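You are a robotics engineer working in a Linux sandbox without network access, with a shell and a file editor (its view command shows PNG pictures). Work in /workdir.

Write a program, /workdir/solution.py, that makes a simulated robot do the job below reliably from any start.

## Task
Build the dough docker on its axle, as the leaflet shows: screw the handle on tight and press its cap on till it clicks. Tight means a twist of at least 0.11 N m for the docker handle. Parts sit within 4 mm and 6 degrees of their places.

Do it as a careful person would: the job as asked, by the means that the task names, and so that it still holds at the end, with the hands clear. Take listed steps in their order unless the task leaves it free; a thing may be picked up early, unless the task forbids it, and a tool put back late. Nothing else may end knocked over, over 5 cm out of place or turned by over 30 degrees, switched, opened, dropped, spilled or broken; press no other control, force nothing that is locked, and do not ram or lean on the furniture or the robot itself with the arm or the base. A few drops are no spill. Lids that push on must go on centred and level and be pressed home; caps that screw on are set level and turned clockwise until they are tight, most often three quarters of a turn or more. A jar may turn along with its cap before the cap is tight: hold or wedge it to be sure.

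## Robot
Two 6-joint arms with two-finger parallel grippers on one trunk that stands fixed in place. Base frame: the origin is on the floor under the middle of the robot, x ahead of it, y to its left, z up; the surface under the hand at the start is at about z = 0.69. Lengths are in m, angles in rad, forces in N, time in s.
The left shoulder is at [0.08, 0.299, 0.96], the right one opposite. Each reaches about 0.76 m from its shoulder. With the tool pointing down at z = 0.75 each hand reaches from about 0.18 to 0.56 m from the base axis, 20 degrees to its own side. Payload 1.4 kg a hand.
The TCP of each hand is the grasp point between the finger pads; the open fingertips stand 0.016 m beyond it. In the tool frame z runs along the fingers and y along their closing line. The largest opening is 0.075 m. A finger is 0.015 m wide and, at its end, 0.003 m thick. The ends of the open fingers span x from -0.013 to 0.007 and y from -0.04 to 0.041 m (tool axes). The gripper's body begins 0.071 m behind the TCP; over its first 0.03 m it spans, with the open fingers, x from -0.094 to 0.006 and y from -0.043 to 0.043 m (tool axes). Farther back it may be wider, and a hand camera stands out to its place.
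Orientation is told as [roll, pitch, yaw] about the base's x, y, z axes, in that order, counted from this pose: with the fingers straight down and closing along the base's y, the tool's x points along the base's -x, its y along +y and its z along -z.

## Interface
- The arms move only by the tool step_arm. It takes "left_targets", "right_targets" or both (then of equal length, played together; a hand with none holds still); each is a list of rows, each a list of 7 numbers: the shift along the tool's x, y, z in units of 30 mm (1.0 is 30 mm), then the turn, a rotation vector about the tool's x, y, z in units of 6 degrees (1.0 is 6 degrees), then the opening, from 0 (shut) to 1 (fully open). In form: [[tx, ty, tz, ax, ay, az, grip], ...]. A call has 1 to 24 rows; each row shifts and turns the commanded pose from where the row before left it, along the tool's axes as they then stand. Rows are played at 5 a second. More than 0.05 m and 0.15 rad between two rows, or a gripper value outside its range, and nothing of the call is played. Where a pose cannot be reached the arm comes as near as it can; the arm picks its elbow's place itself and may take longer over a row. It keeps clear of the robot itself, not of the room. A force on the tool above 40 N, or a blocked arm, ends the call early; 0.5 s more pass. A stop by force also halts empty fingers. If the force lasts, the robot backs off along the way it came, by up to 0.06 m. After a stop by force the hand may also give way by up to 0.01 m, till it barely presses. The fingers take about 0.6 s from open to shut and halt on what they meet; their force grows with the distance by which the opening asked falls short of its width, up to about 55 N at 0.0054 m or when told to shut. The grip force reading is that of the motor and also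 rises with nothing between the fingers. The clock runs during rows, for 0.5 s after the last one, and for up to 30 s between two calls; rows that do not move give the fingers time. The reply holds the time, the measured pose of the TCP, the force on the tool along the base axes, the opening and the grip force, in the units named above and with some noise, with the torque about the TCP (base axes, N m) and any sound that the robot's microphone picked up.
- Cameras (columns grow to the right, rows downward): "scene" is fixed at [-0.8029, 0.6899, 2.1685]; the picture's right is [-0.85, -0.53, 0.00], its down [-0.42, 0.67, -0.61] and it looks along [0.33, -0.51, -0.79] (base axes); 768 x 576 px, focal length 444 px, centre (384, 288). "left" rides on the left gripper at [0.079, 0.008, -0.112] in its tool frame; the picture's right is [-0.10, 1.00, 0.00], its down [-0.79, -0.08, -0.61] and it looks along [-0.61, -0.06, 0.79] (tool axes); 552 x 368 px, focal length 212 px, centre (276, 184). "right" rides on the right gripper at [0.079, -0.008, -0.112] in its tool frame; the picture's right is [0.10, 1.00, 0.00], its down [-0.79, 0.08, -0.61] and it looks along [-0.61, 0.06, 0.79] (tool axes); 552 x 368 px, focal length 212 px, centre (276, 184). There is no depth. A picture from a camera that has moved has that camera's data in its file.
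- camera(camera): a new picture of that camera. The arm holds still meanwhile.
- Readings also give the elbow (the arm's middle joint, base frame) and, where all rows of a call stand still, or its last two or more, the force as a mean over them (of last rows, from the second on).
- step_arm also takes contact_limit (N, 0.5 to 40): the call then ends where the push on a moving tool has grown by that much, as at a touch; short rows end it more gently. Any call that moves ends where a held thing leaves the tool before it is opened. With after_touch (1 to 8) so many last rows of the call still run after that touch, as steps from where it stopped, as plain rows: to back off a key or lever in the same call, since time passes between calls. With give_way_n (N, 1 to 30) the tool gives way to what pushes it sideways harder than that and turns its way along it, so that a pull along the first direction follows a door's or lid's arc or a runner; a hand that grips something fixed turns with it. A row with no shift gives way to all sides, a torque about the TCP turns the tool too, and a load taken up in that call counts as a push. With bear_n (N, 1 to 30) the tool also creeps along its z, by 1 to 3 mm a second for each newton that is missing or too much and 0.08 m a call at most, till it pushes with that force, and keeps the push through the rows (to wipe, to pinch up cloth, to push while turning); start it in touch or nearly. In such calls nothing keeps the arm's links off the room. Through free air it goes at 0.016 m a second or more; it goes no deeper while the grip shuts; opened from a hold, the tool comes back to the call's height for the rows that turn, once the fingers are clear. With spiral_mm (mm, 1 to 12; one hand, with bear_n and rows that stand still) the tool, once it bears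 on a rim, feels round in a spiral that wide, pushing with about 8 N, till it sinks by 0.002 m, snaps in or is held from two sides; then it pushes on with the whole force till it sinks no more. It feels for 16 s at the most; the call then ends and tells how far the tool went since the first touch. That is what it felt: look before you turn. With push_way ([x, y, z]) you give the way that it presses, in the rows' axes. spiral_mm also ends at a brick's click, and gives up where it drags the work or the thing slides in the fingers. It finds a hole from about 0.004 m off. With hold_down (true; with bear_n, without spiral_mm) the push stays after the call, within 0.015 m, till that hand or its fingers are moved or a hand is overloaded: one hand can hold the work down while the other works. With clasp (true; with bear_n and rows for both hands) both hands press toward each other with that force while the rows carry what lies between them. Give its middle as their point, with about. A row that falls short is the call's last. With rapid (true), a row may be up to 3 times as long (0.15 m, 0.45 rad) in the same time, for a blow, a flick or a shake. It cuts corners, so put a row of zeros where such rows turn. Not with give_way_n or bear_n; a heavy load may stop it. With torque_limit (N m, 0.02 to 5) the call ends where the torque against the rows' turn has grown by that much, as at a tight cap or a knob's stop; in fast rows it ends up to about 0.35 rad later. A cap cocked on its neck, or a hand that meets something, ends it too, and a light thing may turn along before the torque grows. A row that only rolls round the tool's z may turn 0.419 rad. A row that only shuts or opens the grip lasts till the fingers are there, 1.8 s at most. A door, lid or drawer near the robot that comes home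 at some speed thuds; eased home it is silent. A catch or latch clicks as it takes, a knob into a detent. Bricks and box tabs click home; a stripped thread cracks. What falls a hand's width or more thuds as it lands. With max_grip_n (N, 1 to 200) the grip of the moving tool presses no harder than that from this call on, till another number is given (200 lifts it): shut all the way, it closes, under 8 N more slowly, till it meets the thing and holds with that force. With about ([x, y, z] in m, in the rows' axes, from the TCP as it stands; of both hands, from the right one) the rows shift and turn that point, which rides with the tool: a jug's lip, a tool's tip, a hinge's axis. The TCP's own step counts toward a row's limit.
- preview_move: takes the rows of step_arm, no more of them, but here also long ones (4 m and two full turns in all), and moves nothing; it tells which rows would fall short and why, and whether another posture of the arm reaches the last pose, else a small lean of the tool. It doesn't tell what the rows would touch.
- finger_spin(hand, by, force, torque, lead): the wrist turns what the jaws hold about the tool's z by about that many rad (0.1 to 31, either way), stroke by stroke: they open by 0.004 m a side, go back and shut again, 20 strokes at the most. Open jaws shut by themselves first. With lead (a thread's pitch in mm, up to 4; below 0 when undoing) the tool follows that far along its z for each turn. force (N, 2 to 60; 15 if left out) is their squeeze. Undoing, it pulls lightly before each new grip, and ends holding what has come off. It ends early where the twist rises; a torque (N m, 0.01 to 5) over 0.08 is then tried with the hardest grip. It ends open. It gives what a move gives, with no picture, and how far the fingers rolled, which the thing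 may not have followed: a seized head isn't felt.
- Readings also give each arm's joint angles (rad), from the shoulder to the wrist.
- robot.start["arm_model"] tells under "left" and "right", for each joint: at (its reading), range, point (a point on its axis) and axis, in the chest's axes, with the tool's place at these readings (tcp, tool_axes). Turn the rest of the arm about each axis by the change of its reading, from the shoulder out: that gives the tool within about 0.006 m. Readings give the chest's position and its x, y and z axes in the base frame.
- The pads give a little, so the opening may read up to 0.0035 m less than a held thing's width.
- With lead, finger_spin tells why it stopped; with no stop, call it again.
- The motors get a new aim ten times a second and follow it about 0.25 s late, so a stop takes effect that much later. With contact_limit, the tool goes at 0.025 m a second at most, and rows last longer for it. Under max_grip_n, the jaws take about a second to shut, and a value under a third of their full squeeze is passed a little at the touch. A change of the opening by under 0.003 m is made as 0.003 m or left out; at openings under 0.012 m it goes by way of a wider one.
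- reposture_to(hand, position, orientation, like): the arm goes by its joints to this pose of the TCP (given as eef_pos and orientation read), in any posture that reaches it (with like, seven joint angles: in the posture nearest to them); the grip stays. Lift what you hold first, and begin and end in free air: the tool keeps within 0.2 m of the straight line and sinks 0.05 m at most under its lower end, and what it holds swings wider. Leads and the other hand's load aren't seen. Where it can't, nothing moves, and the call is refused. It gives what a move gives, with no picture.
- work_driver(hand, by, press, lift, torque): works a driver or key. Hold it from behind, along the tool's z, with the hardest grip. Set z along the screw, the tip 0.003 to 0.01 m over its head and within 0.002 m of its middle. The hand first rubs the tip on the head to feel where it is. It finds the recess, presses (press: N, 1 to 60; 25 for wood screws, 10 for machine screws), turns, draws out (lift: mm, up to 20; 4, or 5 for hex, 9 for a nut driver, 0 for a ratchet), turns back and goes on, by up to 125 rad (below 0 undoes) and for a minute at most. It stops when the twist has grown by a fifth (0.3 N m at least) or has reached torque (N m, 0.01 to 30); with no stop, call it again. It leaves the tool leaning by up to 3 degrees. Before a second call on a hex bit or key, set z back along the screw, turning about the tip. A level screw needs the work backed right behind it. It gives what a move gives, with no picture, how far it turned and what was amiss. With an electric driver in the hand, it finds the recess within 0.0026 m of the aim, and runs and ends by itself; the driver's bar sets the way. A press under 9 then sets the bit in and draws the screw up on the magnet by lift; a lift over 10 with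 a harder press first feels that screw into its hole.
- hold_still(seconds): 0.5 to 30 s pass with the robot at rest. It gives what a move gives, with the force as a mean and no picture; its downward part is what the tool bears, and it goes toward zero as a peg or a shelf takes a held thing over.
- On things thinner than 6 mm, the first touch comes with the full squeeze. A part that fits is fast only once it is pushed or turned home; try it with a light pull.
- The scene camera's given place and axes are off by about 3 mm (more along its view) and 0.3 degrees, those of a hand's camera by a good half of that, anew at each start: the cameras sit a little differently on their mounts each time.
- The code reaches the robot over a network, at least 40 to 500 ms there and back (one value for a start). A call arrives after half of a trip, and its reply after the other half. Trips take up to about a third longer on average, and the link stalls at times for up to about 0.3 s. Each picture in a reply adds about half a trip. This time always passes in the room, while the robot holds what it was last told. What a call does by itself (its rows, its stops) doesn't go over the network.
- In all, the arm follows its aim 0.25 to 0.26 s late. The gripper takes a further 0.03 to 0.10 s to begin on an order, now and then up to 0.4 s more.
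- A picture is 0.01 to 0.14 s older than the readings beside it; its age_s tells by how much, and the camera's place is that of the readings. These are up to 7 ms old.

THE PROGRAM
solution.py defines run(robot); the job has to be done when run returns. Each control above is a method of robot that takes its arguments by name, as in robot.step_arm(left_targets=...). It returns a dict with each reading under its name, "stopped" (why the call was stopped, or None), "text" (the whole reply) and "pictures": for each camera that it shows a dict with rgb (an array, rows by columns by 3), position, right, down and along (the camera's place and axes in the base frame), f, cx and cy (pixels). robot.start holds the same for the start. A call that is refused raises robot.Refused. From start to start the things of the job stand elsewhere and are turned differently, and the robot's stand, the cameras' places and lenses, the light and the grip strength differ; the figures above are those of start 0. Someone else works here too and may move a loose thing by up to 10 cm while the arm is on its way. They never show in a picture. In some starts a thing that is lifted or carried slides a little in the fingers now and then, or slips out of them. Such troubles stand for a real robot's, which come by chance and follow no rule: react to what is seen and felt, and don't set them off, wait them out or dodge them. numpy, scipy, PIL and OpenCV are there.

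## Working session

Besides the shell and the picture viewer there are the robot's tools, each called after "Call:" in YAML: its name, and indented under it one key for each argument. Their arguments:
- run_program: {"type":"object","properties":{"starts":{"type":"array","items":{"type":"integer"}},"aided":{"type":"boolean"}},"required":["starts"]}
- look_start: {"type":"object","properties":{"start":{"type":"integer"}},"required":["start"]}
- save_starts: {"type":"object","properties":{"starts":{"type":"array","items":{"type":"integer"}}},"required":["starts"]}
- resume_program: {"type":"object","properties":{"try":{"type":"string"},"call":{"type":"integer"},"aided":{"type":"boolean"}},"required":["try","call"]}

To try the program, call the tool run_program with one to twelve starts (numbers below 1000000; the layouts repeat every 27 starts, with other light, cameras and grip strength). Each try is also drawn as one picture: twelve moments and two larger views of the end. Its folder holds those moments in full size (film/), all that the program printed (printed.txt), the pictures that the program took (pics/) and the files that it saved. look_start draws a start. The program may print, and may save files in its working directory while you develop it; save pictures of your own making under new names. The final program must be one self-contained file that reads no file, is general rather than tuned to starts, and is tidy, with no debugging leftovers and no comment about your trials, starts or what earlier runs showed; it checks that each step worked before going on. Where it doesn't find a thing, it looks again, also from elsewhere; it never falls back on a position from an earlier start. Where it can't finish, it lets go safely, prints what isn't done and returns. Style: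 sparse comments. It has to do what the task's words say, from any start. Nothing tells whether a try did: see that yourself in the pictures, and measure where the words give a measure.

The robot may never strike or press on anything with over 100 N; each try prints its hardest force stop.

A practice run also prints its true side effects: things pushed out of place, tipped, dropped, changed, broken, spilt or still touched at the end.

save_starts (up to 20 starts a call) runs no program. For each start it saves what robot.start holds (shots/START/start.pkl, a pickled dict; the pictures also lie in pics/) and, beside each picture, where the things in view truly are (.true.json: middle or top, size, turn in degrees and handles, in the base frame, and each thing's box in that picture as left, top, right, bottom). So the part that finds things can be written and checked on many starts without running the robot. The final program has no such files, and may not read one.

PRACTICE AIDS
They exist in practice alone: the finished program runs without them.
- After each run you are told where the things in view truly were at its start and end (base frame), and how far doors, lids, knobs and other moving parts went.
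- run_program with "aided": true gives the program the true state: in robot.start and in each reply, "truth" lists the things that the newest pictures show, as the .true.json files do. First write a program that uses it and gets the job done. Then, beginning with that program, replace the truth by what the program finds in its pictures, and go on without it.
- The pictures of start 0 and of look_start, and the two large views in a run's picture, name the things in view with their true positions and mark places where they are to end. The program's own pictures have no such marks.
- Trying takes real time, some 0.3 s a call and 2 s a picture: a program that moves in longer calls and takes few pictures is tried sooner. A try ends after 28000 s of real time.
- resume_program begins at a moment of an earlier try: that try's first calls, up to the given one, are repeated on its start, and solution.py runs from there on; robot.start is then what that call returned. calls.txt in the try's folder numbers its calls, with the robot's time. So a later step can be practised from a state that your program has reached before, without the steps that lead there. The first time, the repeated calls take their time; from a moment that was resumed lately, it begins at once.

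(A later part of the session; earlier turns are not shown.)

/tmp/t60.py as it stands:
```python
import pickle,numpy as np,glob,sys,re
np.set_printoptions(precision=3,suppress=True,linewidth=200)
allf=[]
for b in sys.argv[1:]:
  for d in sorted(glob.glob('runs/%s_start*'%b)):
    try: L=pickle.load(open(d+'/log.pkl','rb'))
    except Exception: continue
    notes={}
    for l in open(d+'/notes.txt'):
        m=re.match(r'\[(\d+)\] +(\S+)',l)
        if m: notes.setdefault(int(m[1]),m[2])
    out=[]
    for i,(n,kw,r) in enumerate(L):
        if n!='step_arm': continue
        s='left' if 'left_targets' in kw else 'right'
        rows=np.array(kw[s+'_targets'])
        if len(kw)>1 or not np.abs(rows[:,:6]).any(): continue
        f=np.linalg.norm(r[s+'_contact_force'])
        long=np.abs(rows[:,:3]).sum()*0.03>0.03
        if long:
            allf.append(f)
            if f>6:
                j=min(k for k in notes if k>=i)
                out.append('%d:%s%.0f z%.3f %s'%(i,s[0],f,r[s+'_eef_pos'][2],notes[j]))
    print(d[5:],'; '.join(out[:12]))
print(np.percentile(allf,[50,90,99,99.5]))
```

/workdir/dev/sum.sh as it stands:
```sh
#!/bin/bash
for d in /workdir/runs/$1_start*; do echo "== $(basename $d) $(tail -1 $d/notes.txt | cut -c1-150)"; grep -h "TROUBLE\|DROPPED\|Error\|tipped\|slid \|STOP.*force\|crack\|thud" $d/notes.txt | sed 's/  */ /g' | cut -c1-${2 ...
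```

Call:
run_program:
  starts: [108,109,114,117,118,119,121,125]
  aided: true

```text
start 108: the program ran to its end; ended at 1841 s after 860 calls; force stops 0; side effects: none; picture: runs/038_start108/film.png
truly, at the start (base frame, m): end flange middle [0.304, 0.175, 0.706], turned -90.0 degrees; pin wheel middle [0.328, 0.259, 0.706], turned 154.0 degrees; spacer ring middle [0.519, 0.03, 0.706], turned -56.0 degrees; pin wheel middle [0.384, 0.538, 0.706], turned -97.0 degrees; spacer ring middle [0.509, -0.04, 0.706], turned -22.0 degrees; pin wheel middle [0.508, 0.52, 0.706], turned 39.0 degrees; spacer ring middle [0.524, -0.11, 0.706], turned 12.0 degrees; spacer ring middle [0.471, 0.04, 0.706], turned 120.0 degrees; pin wheel middle [0.434, 0.365, 0.706], turned 63.0 degrees; spacer ring middle [0.429, -0.05, 0.706], turned 80.0 degrees; pin wheel middle [0.31, 0.457, 0.706], turned -11.0 degrees; spacer ring middle [0.444, -0.12, 0.706], turned 114.0 degrees; pin wheel middle [0.288, 0.346, 0.706], turned -82.0 degrees; end flange middle [0.304, 0.095, 0.706], turned 148.0 degrees; docker handle middle [0.484, -0.185, 0.737], turned -90.0 degrees; handle cap middle [0.343, 0.026, 0.708], turned -108.0 degrees
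truly, at the end (base frame, m): end flange middle [0.409, 0.14, 0.779], turned -90.0 degrees; pin wheel middle [0.409, 0.14, 0.788], turned 116.0 degrees; pin wheel middle [0.409, 0.14, 0.839], turned -179.0 degrees; pin wheel middle [0.409, 0.14, 0.805], turned -30.0 degrees; pin wheel middle [0.409, 0.14, 0.822], turned 30.0 degrees; pin wheel middle [0.409, 0.14, 0.856], turned 1.0 degrees; pin wheel middle [0.409, 0.14, 0.872], turned -92.0 degrees; pin wheel middle [0.409, 0.14, 0.889], turned -145.0 degrees; end flange middle [0.409, 0.14, 0.898], turned 143.0 degrees; docker handle middle [0.409, 0.14, 0.942], turned 21.0 degrees; handle cap middle [0.409, 0.14, 0.975], turned -109.0 degrees; floured tray middle [0.505, -0.525, 0.707], turned -92.0 degrees; docker axle middle [0.409, 0.14, 0.81], turned -90.0 degrees

start 109: the program ran to its end; ended at 2205 s after 939 calls; force stops 0; side effects: none; picture: runs/038_start109/film.png
truly, at the start (base frame, m): end flange middle [0.354, 0.075, 0.706], turned -90.0 degrees; pin wheel middle [0.586, 0.107, 0.706], turned 91.0 degrees; spacer ring middle [0.569, -0.07, 0.706], turned -56.0 degrees; pin wheel middle [0.604, 0.249, 0.706], turned -56.0 degrees; spacer ring middle [0.559, -0.14, 0.706], turned -22.0 degrees; pin wheel middle [0.633, 0.392, 0.706], turned 146.0 degrees; spacer ring middle [0.574, -0.21, 0.706], turned 12.0 degrees; pin wheel middle [0.386, 0.266, 0.706], turned -9.0 degrees; spacer ring middle [0.435, -0.097, 0.706], turned -18.0 degrees; pin wheel middle [0.484, 0.265, 0.706], turned 63.0 degrees; spacer ring middle [0.479, -0.15, 0.706], turned 80.0 degrees; pin wheel middle [0.421, 0.38, 0.706], turned -168.0 degrees; spacer ring middle [0.494, -0.22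, 0.706], turned 114.0 degrees; pin wheel middle [0.433, 0.144, 0.706], turned 132.0 degrees; end flange middle [0.354, -0.005, 0.706], turned 148.0 degrees; docker handle middle [0.534, -0.285, 0.737], turned -90.0 degrees
truly, at the end (base frame, m): end flange middle [0.459, 0.04, 0.779], turned -109.0 degrees; pin wheel middle [0.459, 0.04, 0.805], turned 60.0 degrees; pin wheel middle [0.459, 0.04, 0.856], turned -90.0 degrees; pin wheel middle [0.459, 0.041, 0.889], turned 94.0 degrees; pin wheel middle [0.459, 0.041, 0.839], turned -59.0 degrees; pin wheel middle [0.459, 0.04, 0.822], turned 29.0 degrees; pin wheel middle [0.459, 0.041, 0.872], turned 155.0 degrees; pin wheel middle [0.459, 0.04, 0.788], turned 117.0 degrees; end flange middle [0.459, 0.041, 0.898], turned 154.0 degrees; docker handle middle [0.459, 0.04, 0.942], turned 9.0 degrees; handle cap middle [0.459, 0.04, 0.975], turned 89.0 degrees

start 114: the program ran to its end; ended at 1980 s after 858 calls; force stops 0; side effects: none; picture: runs/038_start114/film.png
truly, at the start (base frame, m): end flange middle [0.404, 0.175, 0.706], turned -90.0 degrees; pin wheel middle [0.677, 0.458, 0.706], turned -37.0 degrees; spacer ring middle [0.619, 0.03, 0.706], turned -56.0 degrees; pin wheel middle [0.548, 0.226, 0.706], turned -91.0 degrees; spacer ring middle [0.609, -0.04, 0.706], turned -22.0 degrees; pin wheel middle [0.452, 0.536, 0.706], turned 98.0 degrees; spacer ring middle [0.624, -0.11, 0.706], turned 12.0 degrees; pin wheel middle [0.424, 0.423, 0.706], turned 99.0 degrees; spacer ring middle [0.482, 0.021, 0.706], turned -30.0 degrees; pin wheel middle [0.534, 0.365, 0.706], turned 63.0 degrees; spacer ring middle [0.529, -0.05, 0.706], turned 80.0 degrees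; pin wheel middle [0.555, 0.457, 0.706], turned 76.0 degrees; spacer ring middle [0.544, -0.12, 0.706], turned 114.0 degrees; pin wheel middle [0.464, 0.276, 0.706], turned -114.0 degrees; end flange middle [0.404, 0.095, 0.706], turned 148.0 degrees; docker handle middle [0.584, -0.185, 0.737], turned -90.0 degrees
truly, at the end (base frame, m): end flange middle [0.509, 0.14, 0.779], turned -117.0 degrees; pin wheel middle [0.509, 0.14, 0.856], turned -77.0 degrees; pin wheel middle [0.509, 0.14, 0.788], turned -28.0 degrees; pin wheel middle [0.509, 0.14, 0.872], turned 25.0 degrees; pin wheel middle [0.509, 0.14, 0.839], turned 32.0 degrees; pin wheel middle [0.509, 0.14, 0.822], turned 2.0 degrees; pin wheel middle [0.509, 0.14, 0.889], turned -27.0 degrees; pin wheel middle [0.509, 0.14, 0.805], turned -141.0 degrees; end flange middle [0.509, 0.14, 0.898], turned 137.0 degrees; docker handle middle [0.509, 0.14, 0.942], turned 27.0 degrees; handle cap middle [0.509, 0.14, 0.975], turned 171.0 degrees

start 117: the program ran to its end; ended at 2171 s after 937 calls; force stops 0; side effects: none; picture: runs/038_start117/film.png
truly, at the start (base frame, m): end flange middle [0.304, 0.175, 0.706], turned -90.0 degrees; pin wheel middle [0.552, 0.224, 0.706], turned -109.0 degrees; spacer ring middle [0.519, 0.03, 0.706], turned -56.0 degrees; pin wheel middle [0.592, 0.435, 0.706], turned 177.0 degrees; spacer ring middle [0.509, -0.04, 0.706], turned -22.0 degrees; pin wheel middle [0.548, 0.533, 0.706], turned -32.0 degrees; spacer ring middle [0.524, -0.11, 0.706], turned 12.0 degrees; pin wheel middle [0.339, 0.259, 0.706], turned -1.0 degrees; spacer ring middle [0.489, 0.09, 0.706], turned -138.0 degrees; pin wheel middle [0.436, 0.344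, 0.706], turned -114.0 degrees; spacer ring middle [0.429, -0.05, 0.706], turned 80.0 degrees; pin wheel middle [0.554, 0.303, 0.706], turned 86.0 degrees; spacer ring middle [0.444, -0.12, 0.706], turned 114.0 degrees; pin wheel middle [0.295, 0.337, 0.706], turned 158.0 degrees; end flange middle [0.304, 0.095, 0.706], turned 148.0 degrees; docker handle middle [0.484, -0.185, 0.737], turned -90.0 degrees
truly, at the end (base frame, m): end flange middle [0.409, 0.14, 0.779], turned -86.0 degrees; pin wheel middle [0.409, 0.14, 0.805], turned -148.0 degrees; pin wheel middle [0.409, 0.139, 0.856], turned 120.0 degrees; pin wheel middle [0.409, 0.139, 0.872], turned -81.0 degrees; pin wheel middle [0.409, 0.14, 0.788], turned -67.0 degrees; pin wheel middle [0.409, 0.14, 0.822], turned -142.0 degrees; pin wheel middle [0.409, 0.139, 0.839], turned 34.0 degrees; pin wheel middle [0.409, 0.139, 0.889], turned 57.0 degrees; end flange middle [0.409, 0.139, 0.898], turned 141.0 degrees; docker handle middle [0.409, 0.14, 0.942], turned 21.0 degrees; handle cap middle [0.409, 0.14, 0.975], turned 144.0 degrees; docker axle middle [0.409, 0.14, 0.81], turned -90.0 degrees; floured tray middle [0.512, -0.535, 0.707], turned -89.0 degrees

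start 118: the program ran to its end; ended at 2576 s after 1006 calls; force stops 0; side effects: none; picture: runs/038_start118/film.png
truly, at the start (base frame, m): end flange middle [0.354, 0.025, 0.706], turned -90.0 degrees; pin wheel middle [0.395, 0.134, 0.706], turned -137.0 degrees; spacer ring middle [0.569, -0.12, 0.706], turned -56.0 degrees; pin wheel middle [0.664, 0.301, 0.701], turned 109.0 degrees; spacer ring middle [0.559, -0.19, 0.706], turned -22.0 degrees; pin wheel middle [0.542, 0.321, 0.706], turned -93.0 degrees; spacer ring middle [0.574, -0.26, 0.706], turned 12.0 degrees; pin wheel middle [0.436, 0.334, 0.706], turned 173.0 degrees; spacer ring middle [0.489, -0.082, 0.706], turned -74.0 degrees; pin wheel middle [0.441, 0.228, 0.706], turned 19.0 degrees; spacer ring middle [0.479, -0.2, 0.706], turned 80.0 degrees; pin wheel middle [0.286, 0.144, 0.706], turned 148.0 degrees; spacer ring middle [0.494, -0.27, 0.706], turned 114.0 degrees; pin wheel middle [0.566, 0.239, 0.706], turned 166.0 degrees; end flange middle [0.354, -0.055, 0.706], turned 148.0 degrees; docker handle middle [0.534, -0.335, 0.737], turned -90.0 degrees
truly, at the end (base frame, m): end flange middle [0.459, -0.01, 0.779], turned -91.0 degrees; pin wheel middle [0.459, -0.01, 0.788], turned -155.0 degrees; pin wheel middle [0.459, -0.01, 0.889], turned 64.0 degrees; pin wheel middle [0.459, -0.01, 0.856], turned -148.0 degrees; spacer ring middle [0.459, -0.01, 0.881], turned 55.0 degrees; pin wheel middle [0.459, -0.01, 0.872], turned 122.0 degrees; pin wheel middle [0.459, -0.01, 0.822], turned 0.0 degrees; pin wheel middle [0.459, -0.01, 0.805], turned -180.0 degrees; spacer ring middle [0.459, -0.01, 0.864], turned -156.0 degrees; pin wheel middle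 [0.459, -0.01, 0.839], turned 117.0 degrees; end flange middle [0.459, -0.01, 0.898], turned 153.0 degrees; docker handle middle [0.459, -0.01, 0.942], turned 5.0 degrees; handle cap middle [0.459, -0.01, 0.975], turned 101.0 degrees

start 119: the program ran to its end; ended at 1753 s after 728 calls; force stops 0; side effects: none; picture: runs/038_start119/film.png
truly, at the start (base frame, m): end flange middle [0.304, 0.175, 0.706], turned -90.0 degrees; pin wheel middle [0.573, 0.215, 0.706], turned -91.0 degrees; spacer ring middle [0.519, 0.03, 0.706], turned -56.0 degrees; pin wheel middle [0.593, 0.503, 0.706], turned -37.0 degrees; spacer ring middle [0.509, -0.04, 0.706], turned -22.0 degrees; pin wheel middle [0.496, 0.515, 0.706], turned -29.0 degrees; spacer ring middle [0.524, -0.11, 0.706], turned 12.0 degrees; pin wheel middle [0.383, 0.461, 0.706], turned 172.0 degrees; spacer ring middle [0.429, 0.001, 0.706], turned -174.0 degrees; pin wheel middle [0.455, 0.36, 0.706], turned -114.0 degrees; spacer ring middle [0.429, -0.05, 0.706], turned 80.0 degrees; pin wheel middle [0.312, 0.349, 0.706], turned -97.0 degrees; spacer ring middle [0.444, -0.12, 0.706], turned 114.0 degrees; pin wheel middle [0.446, 0.214, 0.706], turned -138.0 degrees; end flange middle [0.304, 0.095, 0.706], turned 148.0 degrees; docker handle middle [0.484, -0.185, 0.737], turned -90.0 degrees
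truly, at the end (base frame, m): end flange middle [0.409, 0.14, 0.779], turned -87.0 degrees; pin wheel middle [0.409, 0.14, 0.805], turned -126.0 degrees; pin wheel middle [0.409, 0.14, 0.872], turned -91.0 degrees; pin wheel middle [0.409, 0.14, 0.856], turned -92.0 degrees; pin wheel middle [0.409, 0.14, 0.839], turned 87.0 degrees; pin wheel middle [0.409, 0.14, 0.822], turned 180.0 degrees; pin wheel middle [0.409, 0.14, 0.889], turned -61.0 degrees; pin wheel middle [0.409, 0.14, 0.788], turned -78.0 degrees; end flange middle [0.409, 0.14, 0.898], turned 155.0 degrees; docker handle middle [0.409, 0.14, 0.942], turned 21.0 degrees; handle cap middle [0.409, 0.14, 0.975], turned 17.0 degrees; docker axle middle [0.409, 0.14, 0.81], turned -90.0 degrees; floured tray middle [0.516, -0.521, 0.707], turned -89.0 degrees

start 121: the program ran to its end; ended at 2068 s after 918 calls; force stops 0; side effects: none; picture: runs/038_start121/film.png
truly, at the start (base frame, m): end flange middle [0.404, 0.125, 0.706], turned -90.0 degrees; pin wheel middle [0.532, 0.206, 0.706], turned 124.0 degrees; spacer ring middle [0.619, -0.02, 0.706], turned -56.0 degrees; pin wheel middle [0.624, 0.473, 0.706], turned 89.0 degrees; spacer ring middle [0.609, -0.09, 0.706], turned -22.0 degrees; pin wheel middle [0.429, 0.209, 0.706], turned 79.0 degrees; spacer ring middle [0.624, -0.16, 0.706], turned 12.0 degrees; pin wheel middle [0.34, 0.202, 0.706], turned -85.0 degrees; spacer ring middle [0.488, 0.006, 0.706], turned 31.0 degrees; pin wheel middle [0.528, 0.327, 0.706], turned 63.0 degrees; spacer ring middle [0.529, -0.1, 0.706], turned 80.0 degrees; pin wheel middle [0.506, 0.458, 0.706], turned -22.0 degrees; spacer ring middle [0.544, -0.17, 0.706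], turned 114.0 degrees; pin wheel middle [0.432, 0.341, 0.706], turned -31.0 degrees; end flange middle [0.404, 0.045, 0.706], turned 148.0 degrees; docker handle middle [0.584, -0.235, 0.737], turned -90.0 degrees
truly, at the end (base frame, m): end flange middle [0.509, 0.09, 0.779], turned -115.0 degrees; pin wheel middle [0.509, 0.09, 0.788], turned 90.0 degrees; pin wheel middle [0.509, 0.09, 0.889], turned 34.0 degrees; pin wheel middle [0.509, 0.09, 0.805], turned 59.0 degrees; spacer ring middle [0.509, 0.09, 0.881], turned 96.0 degrees; pin wheel middle [0.509, 0.09, 0.822], turned -121.0 degrees; pin wheel middle [0.509, 0.09, 0.839], turned 23.0 degrees; pin wheel middle [0.509, 0.09, 0.872], turned -70.0 degrees; spacer ring middle [0.509, 0.09, 0.864], turned -163.0 degrees; pin wheel middle [0.509, 0.09, 0.856], turned -74.0 degrees; end flange middle [0.509, 0.09, 0.898], turned 140.0 degrees; docker handle middle [0.509, 0.09, 0.942], turned 19.0 degrees; handle cap middle [0.509, 0.09, 0.975], turned -34.0 degrees

start 125: the program ran to its end; ended at 1903 s after 873 calls; force stops 0; side effects: none; picture: runs/038_start125/film.png
truly, at the start (base frame, m): end flange middle [0.354, 0.125, 0.706], turned -90.0 degrees; pin wheel middle [0.604, 0.193, 0.706], turned 45.0 degrees; spacer ring middle [0.569, -0.02, 0.706], turned -56.0 degrees; pin wheel middle [0.585, 0.333, 0.706], turned -59.0 degrees; spacer ring middle [0.559, -0.09, 0.706], turned -22.0 degrees; pin wheel middle [0.481, 0.404, 0.706], turned 92.0 degrees; spacer ring middle [0.574, -0.16, 0.706], turned 12.0 degrees; pin wheel middle [0.486, 0.187, 0.706], turned -177.0 degrees; spacer ring middle [0.53, 0.088, 0.706], turned -18.0 degrees; pin wheel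 middle [0.484, 0.315, 0.706], turned 63.0 degrees; spacer ring middle [0.479, -0.1, 0.706], turned 80.0 degrees; pin wheel middle [0.365, 0.403, 0.706], turned -44.0 degrees; spacer ring middle [0.494, -0.17, 0.706], turned 114.0 degrees; pin wheel middle [0.299, 0.22, 0.706], turned -75.0 degrees; end flange middle [0.354, 0.045, 0.706], turned 148.0 degrees; docker handle middle [0.534, -0.235, 0.737], turned -90.0 degrees
truly, at the end (base frame, m): end flange middle [0.459, 0.09, 0.779], turned -106.0 degrees; pin wheel middle [0.459, 0.09, 0.805], turned -1.0 degrees; pin wheel middle [0.458, 0.09, 0.839], turned -120.0 degrees; pin wheel middle [0.458, 0.09, 0.872], turned 33.0 degrees; pin wheel middle [0.459, 0.09, 0.788], turned -178.0 degrees; pin wheel middle [0.458, 0.09, 0.822], turned 5.0 degrees; pin wheel middle [0.458, 0.09, 0.889], turned -122.0 degrees; pin wheel middle [0.458, 0.09, 0.856], turned -92.0 degrees; end flange middle [0.458, 0.09, 0.898], turned 144.0 degrees; docker handle middle [0.459, 0.09, 0.942], turned 18.0 degrees; handle cap middle [0.459, 0.09, 0.975], turned 55.0 degrees
```

```bash
cd /workdir; dev/sum.sh 038 150 14; python3 /tmp/t60.py 038 | tail -40
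```

```text
== 038_start108 [860] END []
[175] TROUBLE the wheel is not where it was
[527] slid TRUE wheel d=[44.7 72.8 0.5] yaw -82.0 tilt 0
[543] slid TRUE wheel d=[ 76.9 -42.4 0.5] yaw -82.0 tilt 0
[558] slid TRUE wheel d=[46.4 76.7 0.5] yaw -80.0 tilt 0
[578] slid TRUE wheel d=[17.8 -8.5 0.5] yaw -82.0 tilt 0
== 038_start109 [939] END []
[406] TROUBLE the spacer is not where it was
== 038_start114 [858] END []
[397] TEXT step_arm heard: thud | stopped in row 12 (left hand): the held thing left the tool; the commanded pose is now the measured one
[397] TROUBLE the wheel slipped out of the fingers
== 038_start117 [937] END []
[150] TEXT step_arm heard: thud | stopped in row 14 (left hand): the held thing left the tool; the commanded pose is now the measured one
[150] TROUBLE the spacer slipped out of the fingers
[262] TROUBLE the spacer is not where it was
[630] slid TRUE wheel d=[42.3 66. 0.5] yaw 153.0 tilt 0
[644] slid TRUE wheel d=[20.5 2.6 0.6] yaw 154.0 tilt 0
== 038_start118 [1006] END []
[65] tipped 0.5835 [0.6566 0.2978 0.7011] TRUE wheel d=[-7.4 -3.2 0.1] yaw 109.0 tilt 21
[317] TROUBLE the spacer is not where it was
[653] slid TRUE wheel d=[-32.7 -0.8 0.9] yaw 110.0 tilt 0
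[956] TROUBLE the cap is not where it was
== 038_start119 [728] END []
== 038_start121 [918] END []
[678] TROUBLE the wheel slipped out of the fingers
[882] TROUBLE the cap is not where it was
== 038_start125 [873] END []
[47] TROUBLE the spacer is not where it was
[837] TROUBLE the cap is not where it was
038_start108 
038_start109 53:l6 z0.723 land; 518:l6 z0.728 land
038_start114 
038_start117 277:l7 z0.718 land
038_start118 715:l6 z0.726 land
038_start119 
038_start121 
038_start125 588:r6 z0.721 land
[1.841 3.459 4.811 5.191]
```

View /workdir/runs/038_start118/film.png

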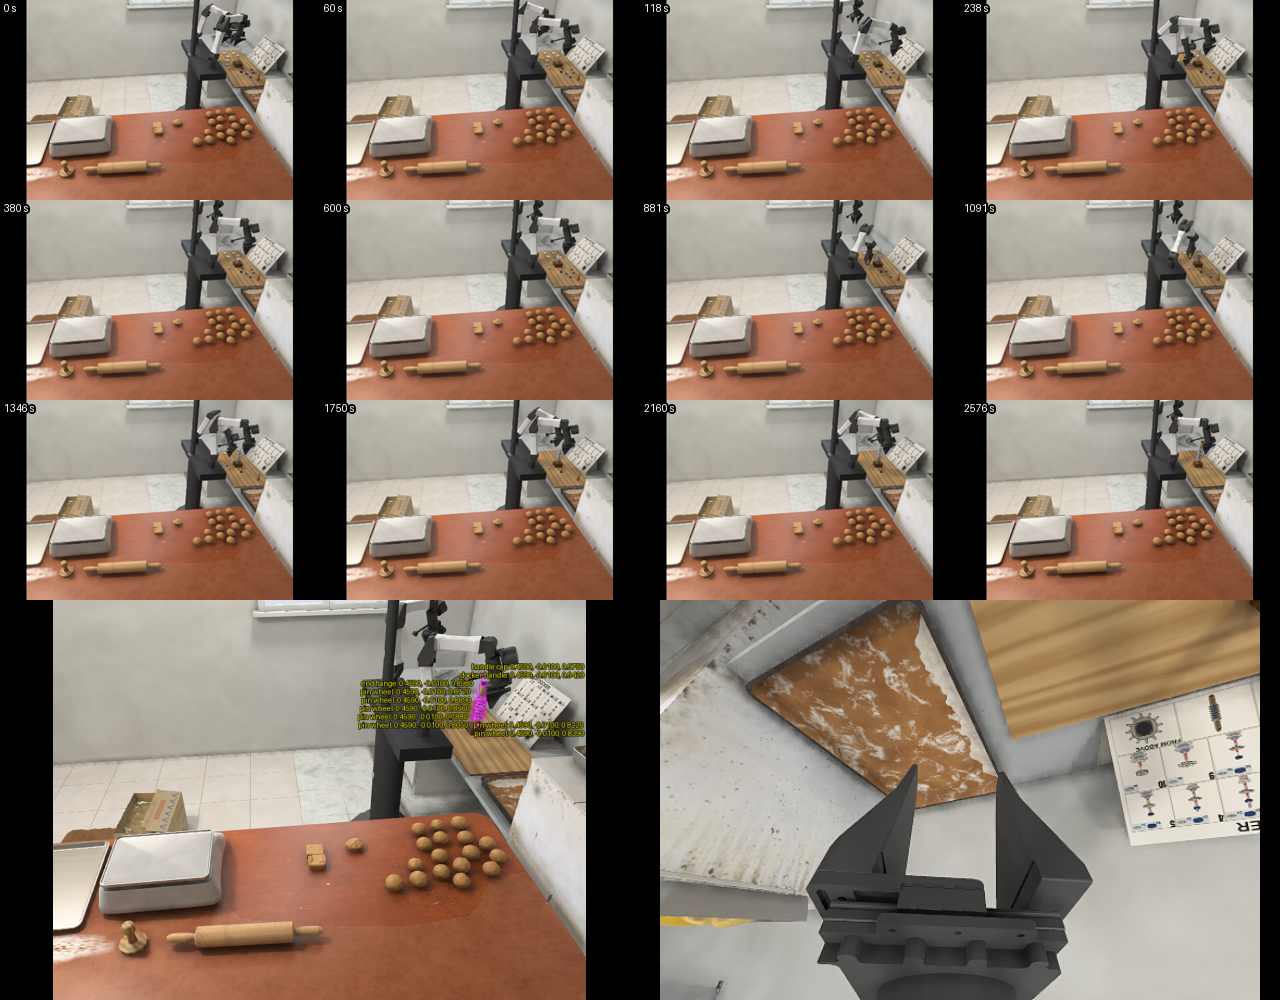

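```bash
cd /workdir; awk -F'[][]' '$2>=505 && $2<=600' runs/038_start108/notes.txt | grep -v "solid\|look \|middle" | sed 's/  */ /g' | cut -c1-260; echo; awk -F'[][]' '$2>=612 && $2<=650' runs/038_start117/notes.txt | grep -v "solid\|look \|middle" | sed 's/  */ /g' | cut -c1-260
```

```text
[505] held 0.8019 [-0.0969 0.0439 0. ] 0.0 0.2618 w 0.0246 TRUE ring d=[ 3.2 1.4 -0.3] yaw 35.0 tilt 0
[505] hover (0, 0) [0.4112 0.1415 0.9189] TRUE ring d=[ 1.2 1.5 -4. ] yaw -87.0 tilt 0
[508] mate (-0.2 -0.6 7.5) 11.0/4,0/0.2/[-1.0] 3.3/0,0/0.0/[-0.8] -1.2/0,0/0.1/[-0.6]
[509] lower 0.8875 [ 0.6249 -0.2236 2.0819] [ 0.2 -0.7 0.4]
[512] stacked spacer 1.0 TRUE ring d=[2.2 1.5 0.5] yaw 35.0 tilt 0
[512] plan wheel [0.2902 0.3469 0.7065] 0.008 ('left', 0.9148, 0.38)
[512] slide plan [0.2902 0.3469 0.7065] 0.022 ('left', array([ 0., 0., -1.]), array([ 0.045 , 0.0779, -0. ]))
[514] target 0.4228 (np.True_, array([0.6948, 0.9827]))
[516] target 0.4962 (np.True_, array([0.0019, 0.7363]))
[520] hook slant 0.98 drift 0.25 (-0.4 -26.1 22.4) (-0.4 0.1 10.0) 12.4/0,0/0.7/[-4.9] 8.0/1,0/2.0/[-5.3] 7.4/17,0/8.0/[-0.8]
[520] hooked [ 0.0901 -0.4582 0.407 ] [-0.4 0.1 8. ] TRUE wheel d=[2.7 0.8 0.5] yaw -82.0 tilt 0
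[521] target 0.4732 (np.True_, array([-0.3608, -0.2698]))
[521] hooked seen [ 0.966 -0.42 0. ]
[523] drawn [-6.9115 -7.858 -7.8308] [-2.1 -1.4 3.1]
[527] new wheel [0.291 0.3523 0.7065] 0.4503
[527] slid TRUE wheel d=[44.7 72.8 0.5] yaw -82.0 tilt 0
[527] plan wheel [0.291 0.3523 0.7065] 0.008 ('left', 0.933, 0.38)
[527] slide plan [0.291 0.3523 0.7065] 0.022 ('left', array([ 0., 0., -1.]), array([ 0.0779, -0.045 , 0. ]))
[529] target 0.4352 (np.True_, array([-1.2616, 1.563 ]))
[531] target 0.4984 (np.True_, array([0.0633, 1.7451]))
[536] hook slant 0.97 drift -0.23 (1.7 -25.2 22.4) (1.5 -1.0 9.2) (0.2 -0.7 9.2) 11.0/0,0/0.1/[-5.5] 7.4/5,0/3.0/[-3.7] 7.1/19,0/9.0/[0.0]
[536] hooked [-0.0634 0.1204 0.081 ] [0.3 0.7 9. ] TRUE wheel d=[2. 0.6 0.5] yaw -82.0 tilt 0
[537] target 0.5058 (np.True_, array([0.4952, 0.8284]))
[537] hooked seen [ 0.3803 -0.0493 0. ]
[539] drawn [-9.2344 2.8585 -8.1477] [-1.5 -0.1 2.9]
[543] new wheel [0.2943 0.3505 0.7065] 0.4958
[543] slid TRUE wheel d=[ 76.9 -42.4 0.5] yaw -82.0 tilt 0
[543] plan wheel [0.2943 0.3505 0.7065] 0.0084 ('left', 1.9747, 0.3)
[543] slide plan [0.2943 0.3505 0.7065] 0.022 ('left', array([ 0., 0., -1.]), array([0.045 , 0.0779, 0. ]))
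[545] target 0.4279 (np.True_, array([-0.1566, 1.5778]))
[547] target 0.4911 (np.True_, array([0.2386, 1.7087]))
[551] hook slant 0.95 drift -0.00 (0.1 -24.8 22.1) (0.1 -0.8 9.4) 11.5/0,0/1.2/[-5.5] 7.2/2,0/1.7/[-4.2] 7.1/20,0/7.8/[-0.2]
[551] hooked [-0.7205 -0.1607 0.0729] [0.4 0.2 7.8] TRUE wheel d=[2.4 0.8 0.5] yaw -82.0 tilt 0
[552] target 0.5189 (np.True_, array([-0.2692, 0.72 ]))
[552] hooked seen [-0.3385 0.2211 0. ]
[554] drawn [-9.5515 -7.3195 -8.1967] [-2.1 -0.7 3.3]
[558] new wheel [0.2958 0.3521 0.7065] 0.4126
[558] slid TRUE wheel d=[46.4 76.7 0.5] yaw -80.0 tilt 0
[558] plan wheel [0.2958 0.3521 0.7065] 0.0092 ('left', -1.6636, 0.3)
[558] slide plan [0.2958 0.3521 0.7065] 0.0201 ('left', array([ 0.1359, 0.1449, -0.9801]), array([ 0.0779, -0.045 , 0. ]))
[560] target 0.5228 (np.True_, array([-0.4311, 0.7912]))
[562] target 0.6031 (np.True_, array([-0.2842, 0.914 ]))
[572] hook slant 0.97 drift -0.52 (0.2 -16.7 13.9) (0.3 -0.4 0.5) 13.4/2,-4/1.4/[-1.4] 11.4/1,-2/0.2/[0.4] 9.2/2,-6/1.2/[-1.3] 8.7/0,4/0.6/[3.8] 6.9/0,4/1.3/[1.5] 5.6/1,4/1.3/[0.1] 5.5/7,4/3.3/[0.1] 5.5/12,4/5.5/[0.0] 5.5/18,4/7.1/[0.0]
[572] hooked [ 1.3247 1.015 -1.5296] [-0.6 0. 7.1] TRUE wheel d=[1.8 0.5 0.5] yaw -80.0 tilt 0
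[573] target 0.6318 (np.True_, array([-0.0546, 0.7328]))
[573] hooked seen [0.4988 0.0746 0. ]
[575] drawn [-0.4328 4.4965 -0.2521] [-1.9 0.4 3. ]
[578] new wheel [0.3586 0.3159 0.7065] 0.5012
[578] slid TRUE wheel d=[17.8 -8.5 0.5] yaw -82.0 tilt 0
[578] plan wheel [0.3586 0.3159 0.7065] 0.0197 ('left', 0.4071, 0.38)
[580] target 0.5606 (np.True_, array([ 0.6588, -0.2515]))
[585] land slant 0.82 drift -0.29 (-0.8 -10.2 12.8) (-0.6 1.2 9.2) 11.0/3,0/0.8/[-4.8] 6.9/6,0/2.0/[-3.7] 6.5/19,0/5.6/[-0.2]
[585] landed [-0.0549 -0.6975 8.7654] tip -0.6 [0.2 0.4 5.6] TRUE wheel d=[1.3 0.3 0.5] yaw -82.0 tilt 0
[588] target 0.6277 (np.True_, array([0.0982, 0.0969]))
[588] touch -0.5976
[595] land (0.0 0.0 0.0) (-0.2 0.5 3.7) slant 0.83 drift -0.30 (-1.5 -3.4 9.1) (-1.3 0.2 10.8) (-1.2 0.1 10.8) (-0.2 0.2 10.8) 13.1/3,0/0.3/[-4.3] 8.3/4,0/0.4/[-4.2] 6.3/14,0/3.7/[-2.0] 6.1/19,0/6.0/[-0.0]
[595] landed [-1.2579 0.0454 4.1845] tip -1.1 [-1.7 -0.1 6. ] TRUE wheel d=[ 4.7 2.2 -1. ] yaw -82.0 tilt 1
[596] target 0.6668 (np.True_, array([ 0.6041, -1.9664]))
[596] seen [1.2435 0.3248 3.7541] -1.0688 aim -0.1218
[597] shut 0.0316 [2.1011 0.9289 4.4077] [-1.2 -0.2 9. ]
[599] held 0.6609 [-0.3692 0.0901 0. ] 0.0 0.2497 w 0.0316 TRUE wheel d=[ 2.3 0.9 -0.4] yaw -82.0 tilt 1

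[612] mate (-1.5 -2.0 4.7) (1.1 -1.1 5.8) (0.8 0.0 7.3) (0.8 -0.0 7.4) 8.4/0,0/-0.6/[-0.7] -0.4/0,0/-0.5/[-1.0]
[613] lower 0.8875 [-0.3546 0.6556 -0.4026] [ 0. -0.6 0.9]
[616] stacked spacer 1.0 TRUE ring d=[0.8 3.9 0.5] yaw 40.0 tilt 0
[616] plan wheel [0.2959 0.3411 0.7065] 0.0085 ('left', 1.9586, 0.3)
[616] slide plan [0.2959 0.3411 0.7065] 0.022 ('left', array([ 0., 0., -1.]), array([ 0.045 , 0.0779, -0. ]))
[618] target 0.3011 (np.True_, array([0.4345, 1.3491]))
[620] target 0.3583 (np.True_, array([0.2593, 0.8679]))
[620] new cap [0.3368 0.0052 0.708 ] 0.5823
[624] hook slant 0.97 drift 0.21 (-1.3 -25.2 22.0) (0.5 -0.3 9.2) 11.5/1,0/0.0/[-4.9] 7.5/3,0/2.7/[-5.0] 7.3/20,0/6.6/[-0.0]
[624] hooked [-0.5605 0.5099 0.2556] [ 0.1 -0.4 6.6] TRUE wheel d=[1.3 4. 0.6] yaw 158.0 tilt 0
[625] target 0.3817 (np.True_, array([-0.3192, 0.2316]))
[625] hooked seen [-0.0772 0.7534 0. ]
[627] drawn [-8.6776 -7.0904 -7.9701] [-1.3 -1.6 3.8]
[630] new wheel [0.2979 0.3562 0.7065] 0.2985
[630] slid TRUE wheel d=[42.3 66. 0.5] yaw 153.0 tilt 0
[630] plan wheel [0.2978 0.3562 0.7065] 0.0098 ('left', 1.8972, 0.3)
[630] slide plan [0.2978 0.3562 0.7065] 0.022 ('left', array([ 0.1712, 0.1008, -0.9801]), array([0.06, 0. , 0. ]))
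[633] target 0.3828 (np.True_, array([-0.1315, 1.6191]))
[635] target 0.4689 (np.True_, array([0.6839, 1.7721]))
[639] hook slant 0.97 drift -0.30 (-0.3 -26.5 22.1) (-0.1 0.5 9.7) 9.8/0,0/0.4/[-7.3] 5.4/2,0/2.7/[-4.3] 4.9/17,0/12.3/[-0.2]
[639] hooked [-1.4052 -0.4205 -2.1076] [-0.8 0.2 12.3] TRUE wheel d=[2.5 4.6 0.6] yaw 153.0 tilt 0
[640] target 0.512 (np.True_, array([ 2.099, -1.066]))
[640] hooked seen [-0.4668 -1.4115 0. ]
[641] drawn [-6.4162 1.3902 -0.2997] [-2.1 -0.1 3. ]
[644] new wheel [0.3389 0.3586 0.7065] 0.3321
[644] slid TRUE wheel d=[20.5 2.6 0.6] yaw 154.0 tilt 0
[644] plan wheel [0.3389 0.3586 0.7065] 0.0172 ('left', 0.8638, 0.38)
[646] target 0.462 (np.True_, array([0.1271, 0.0007]))
```

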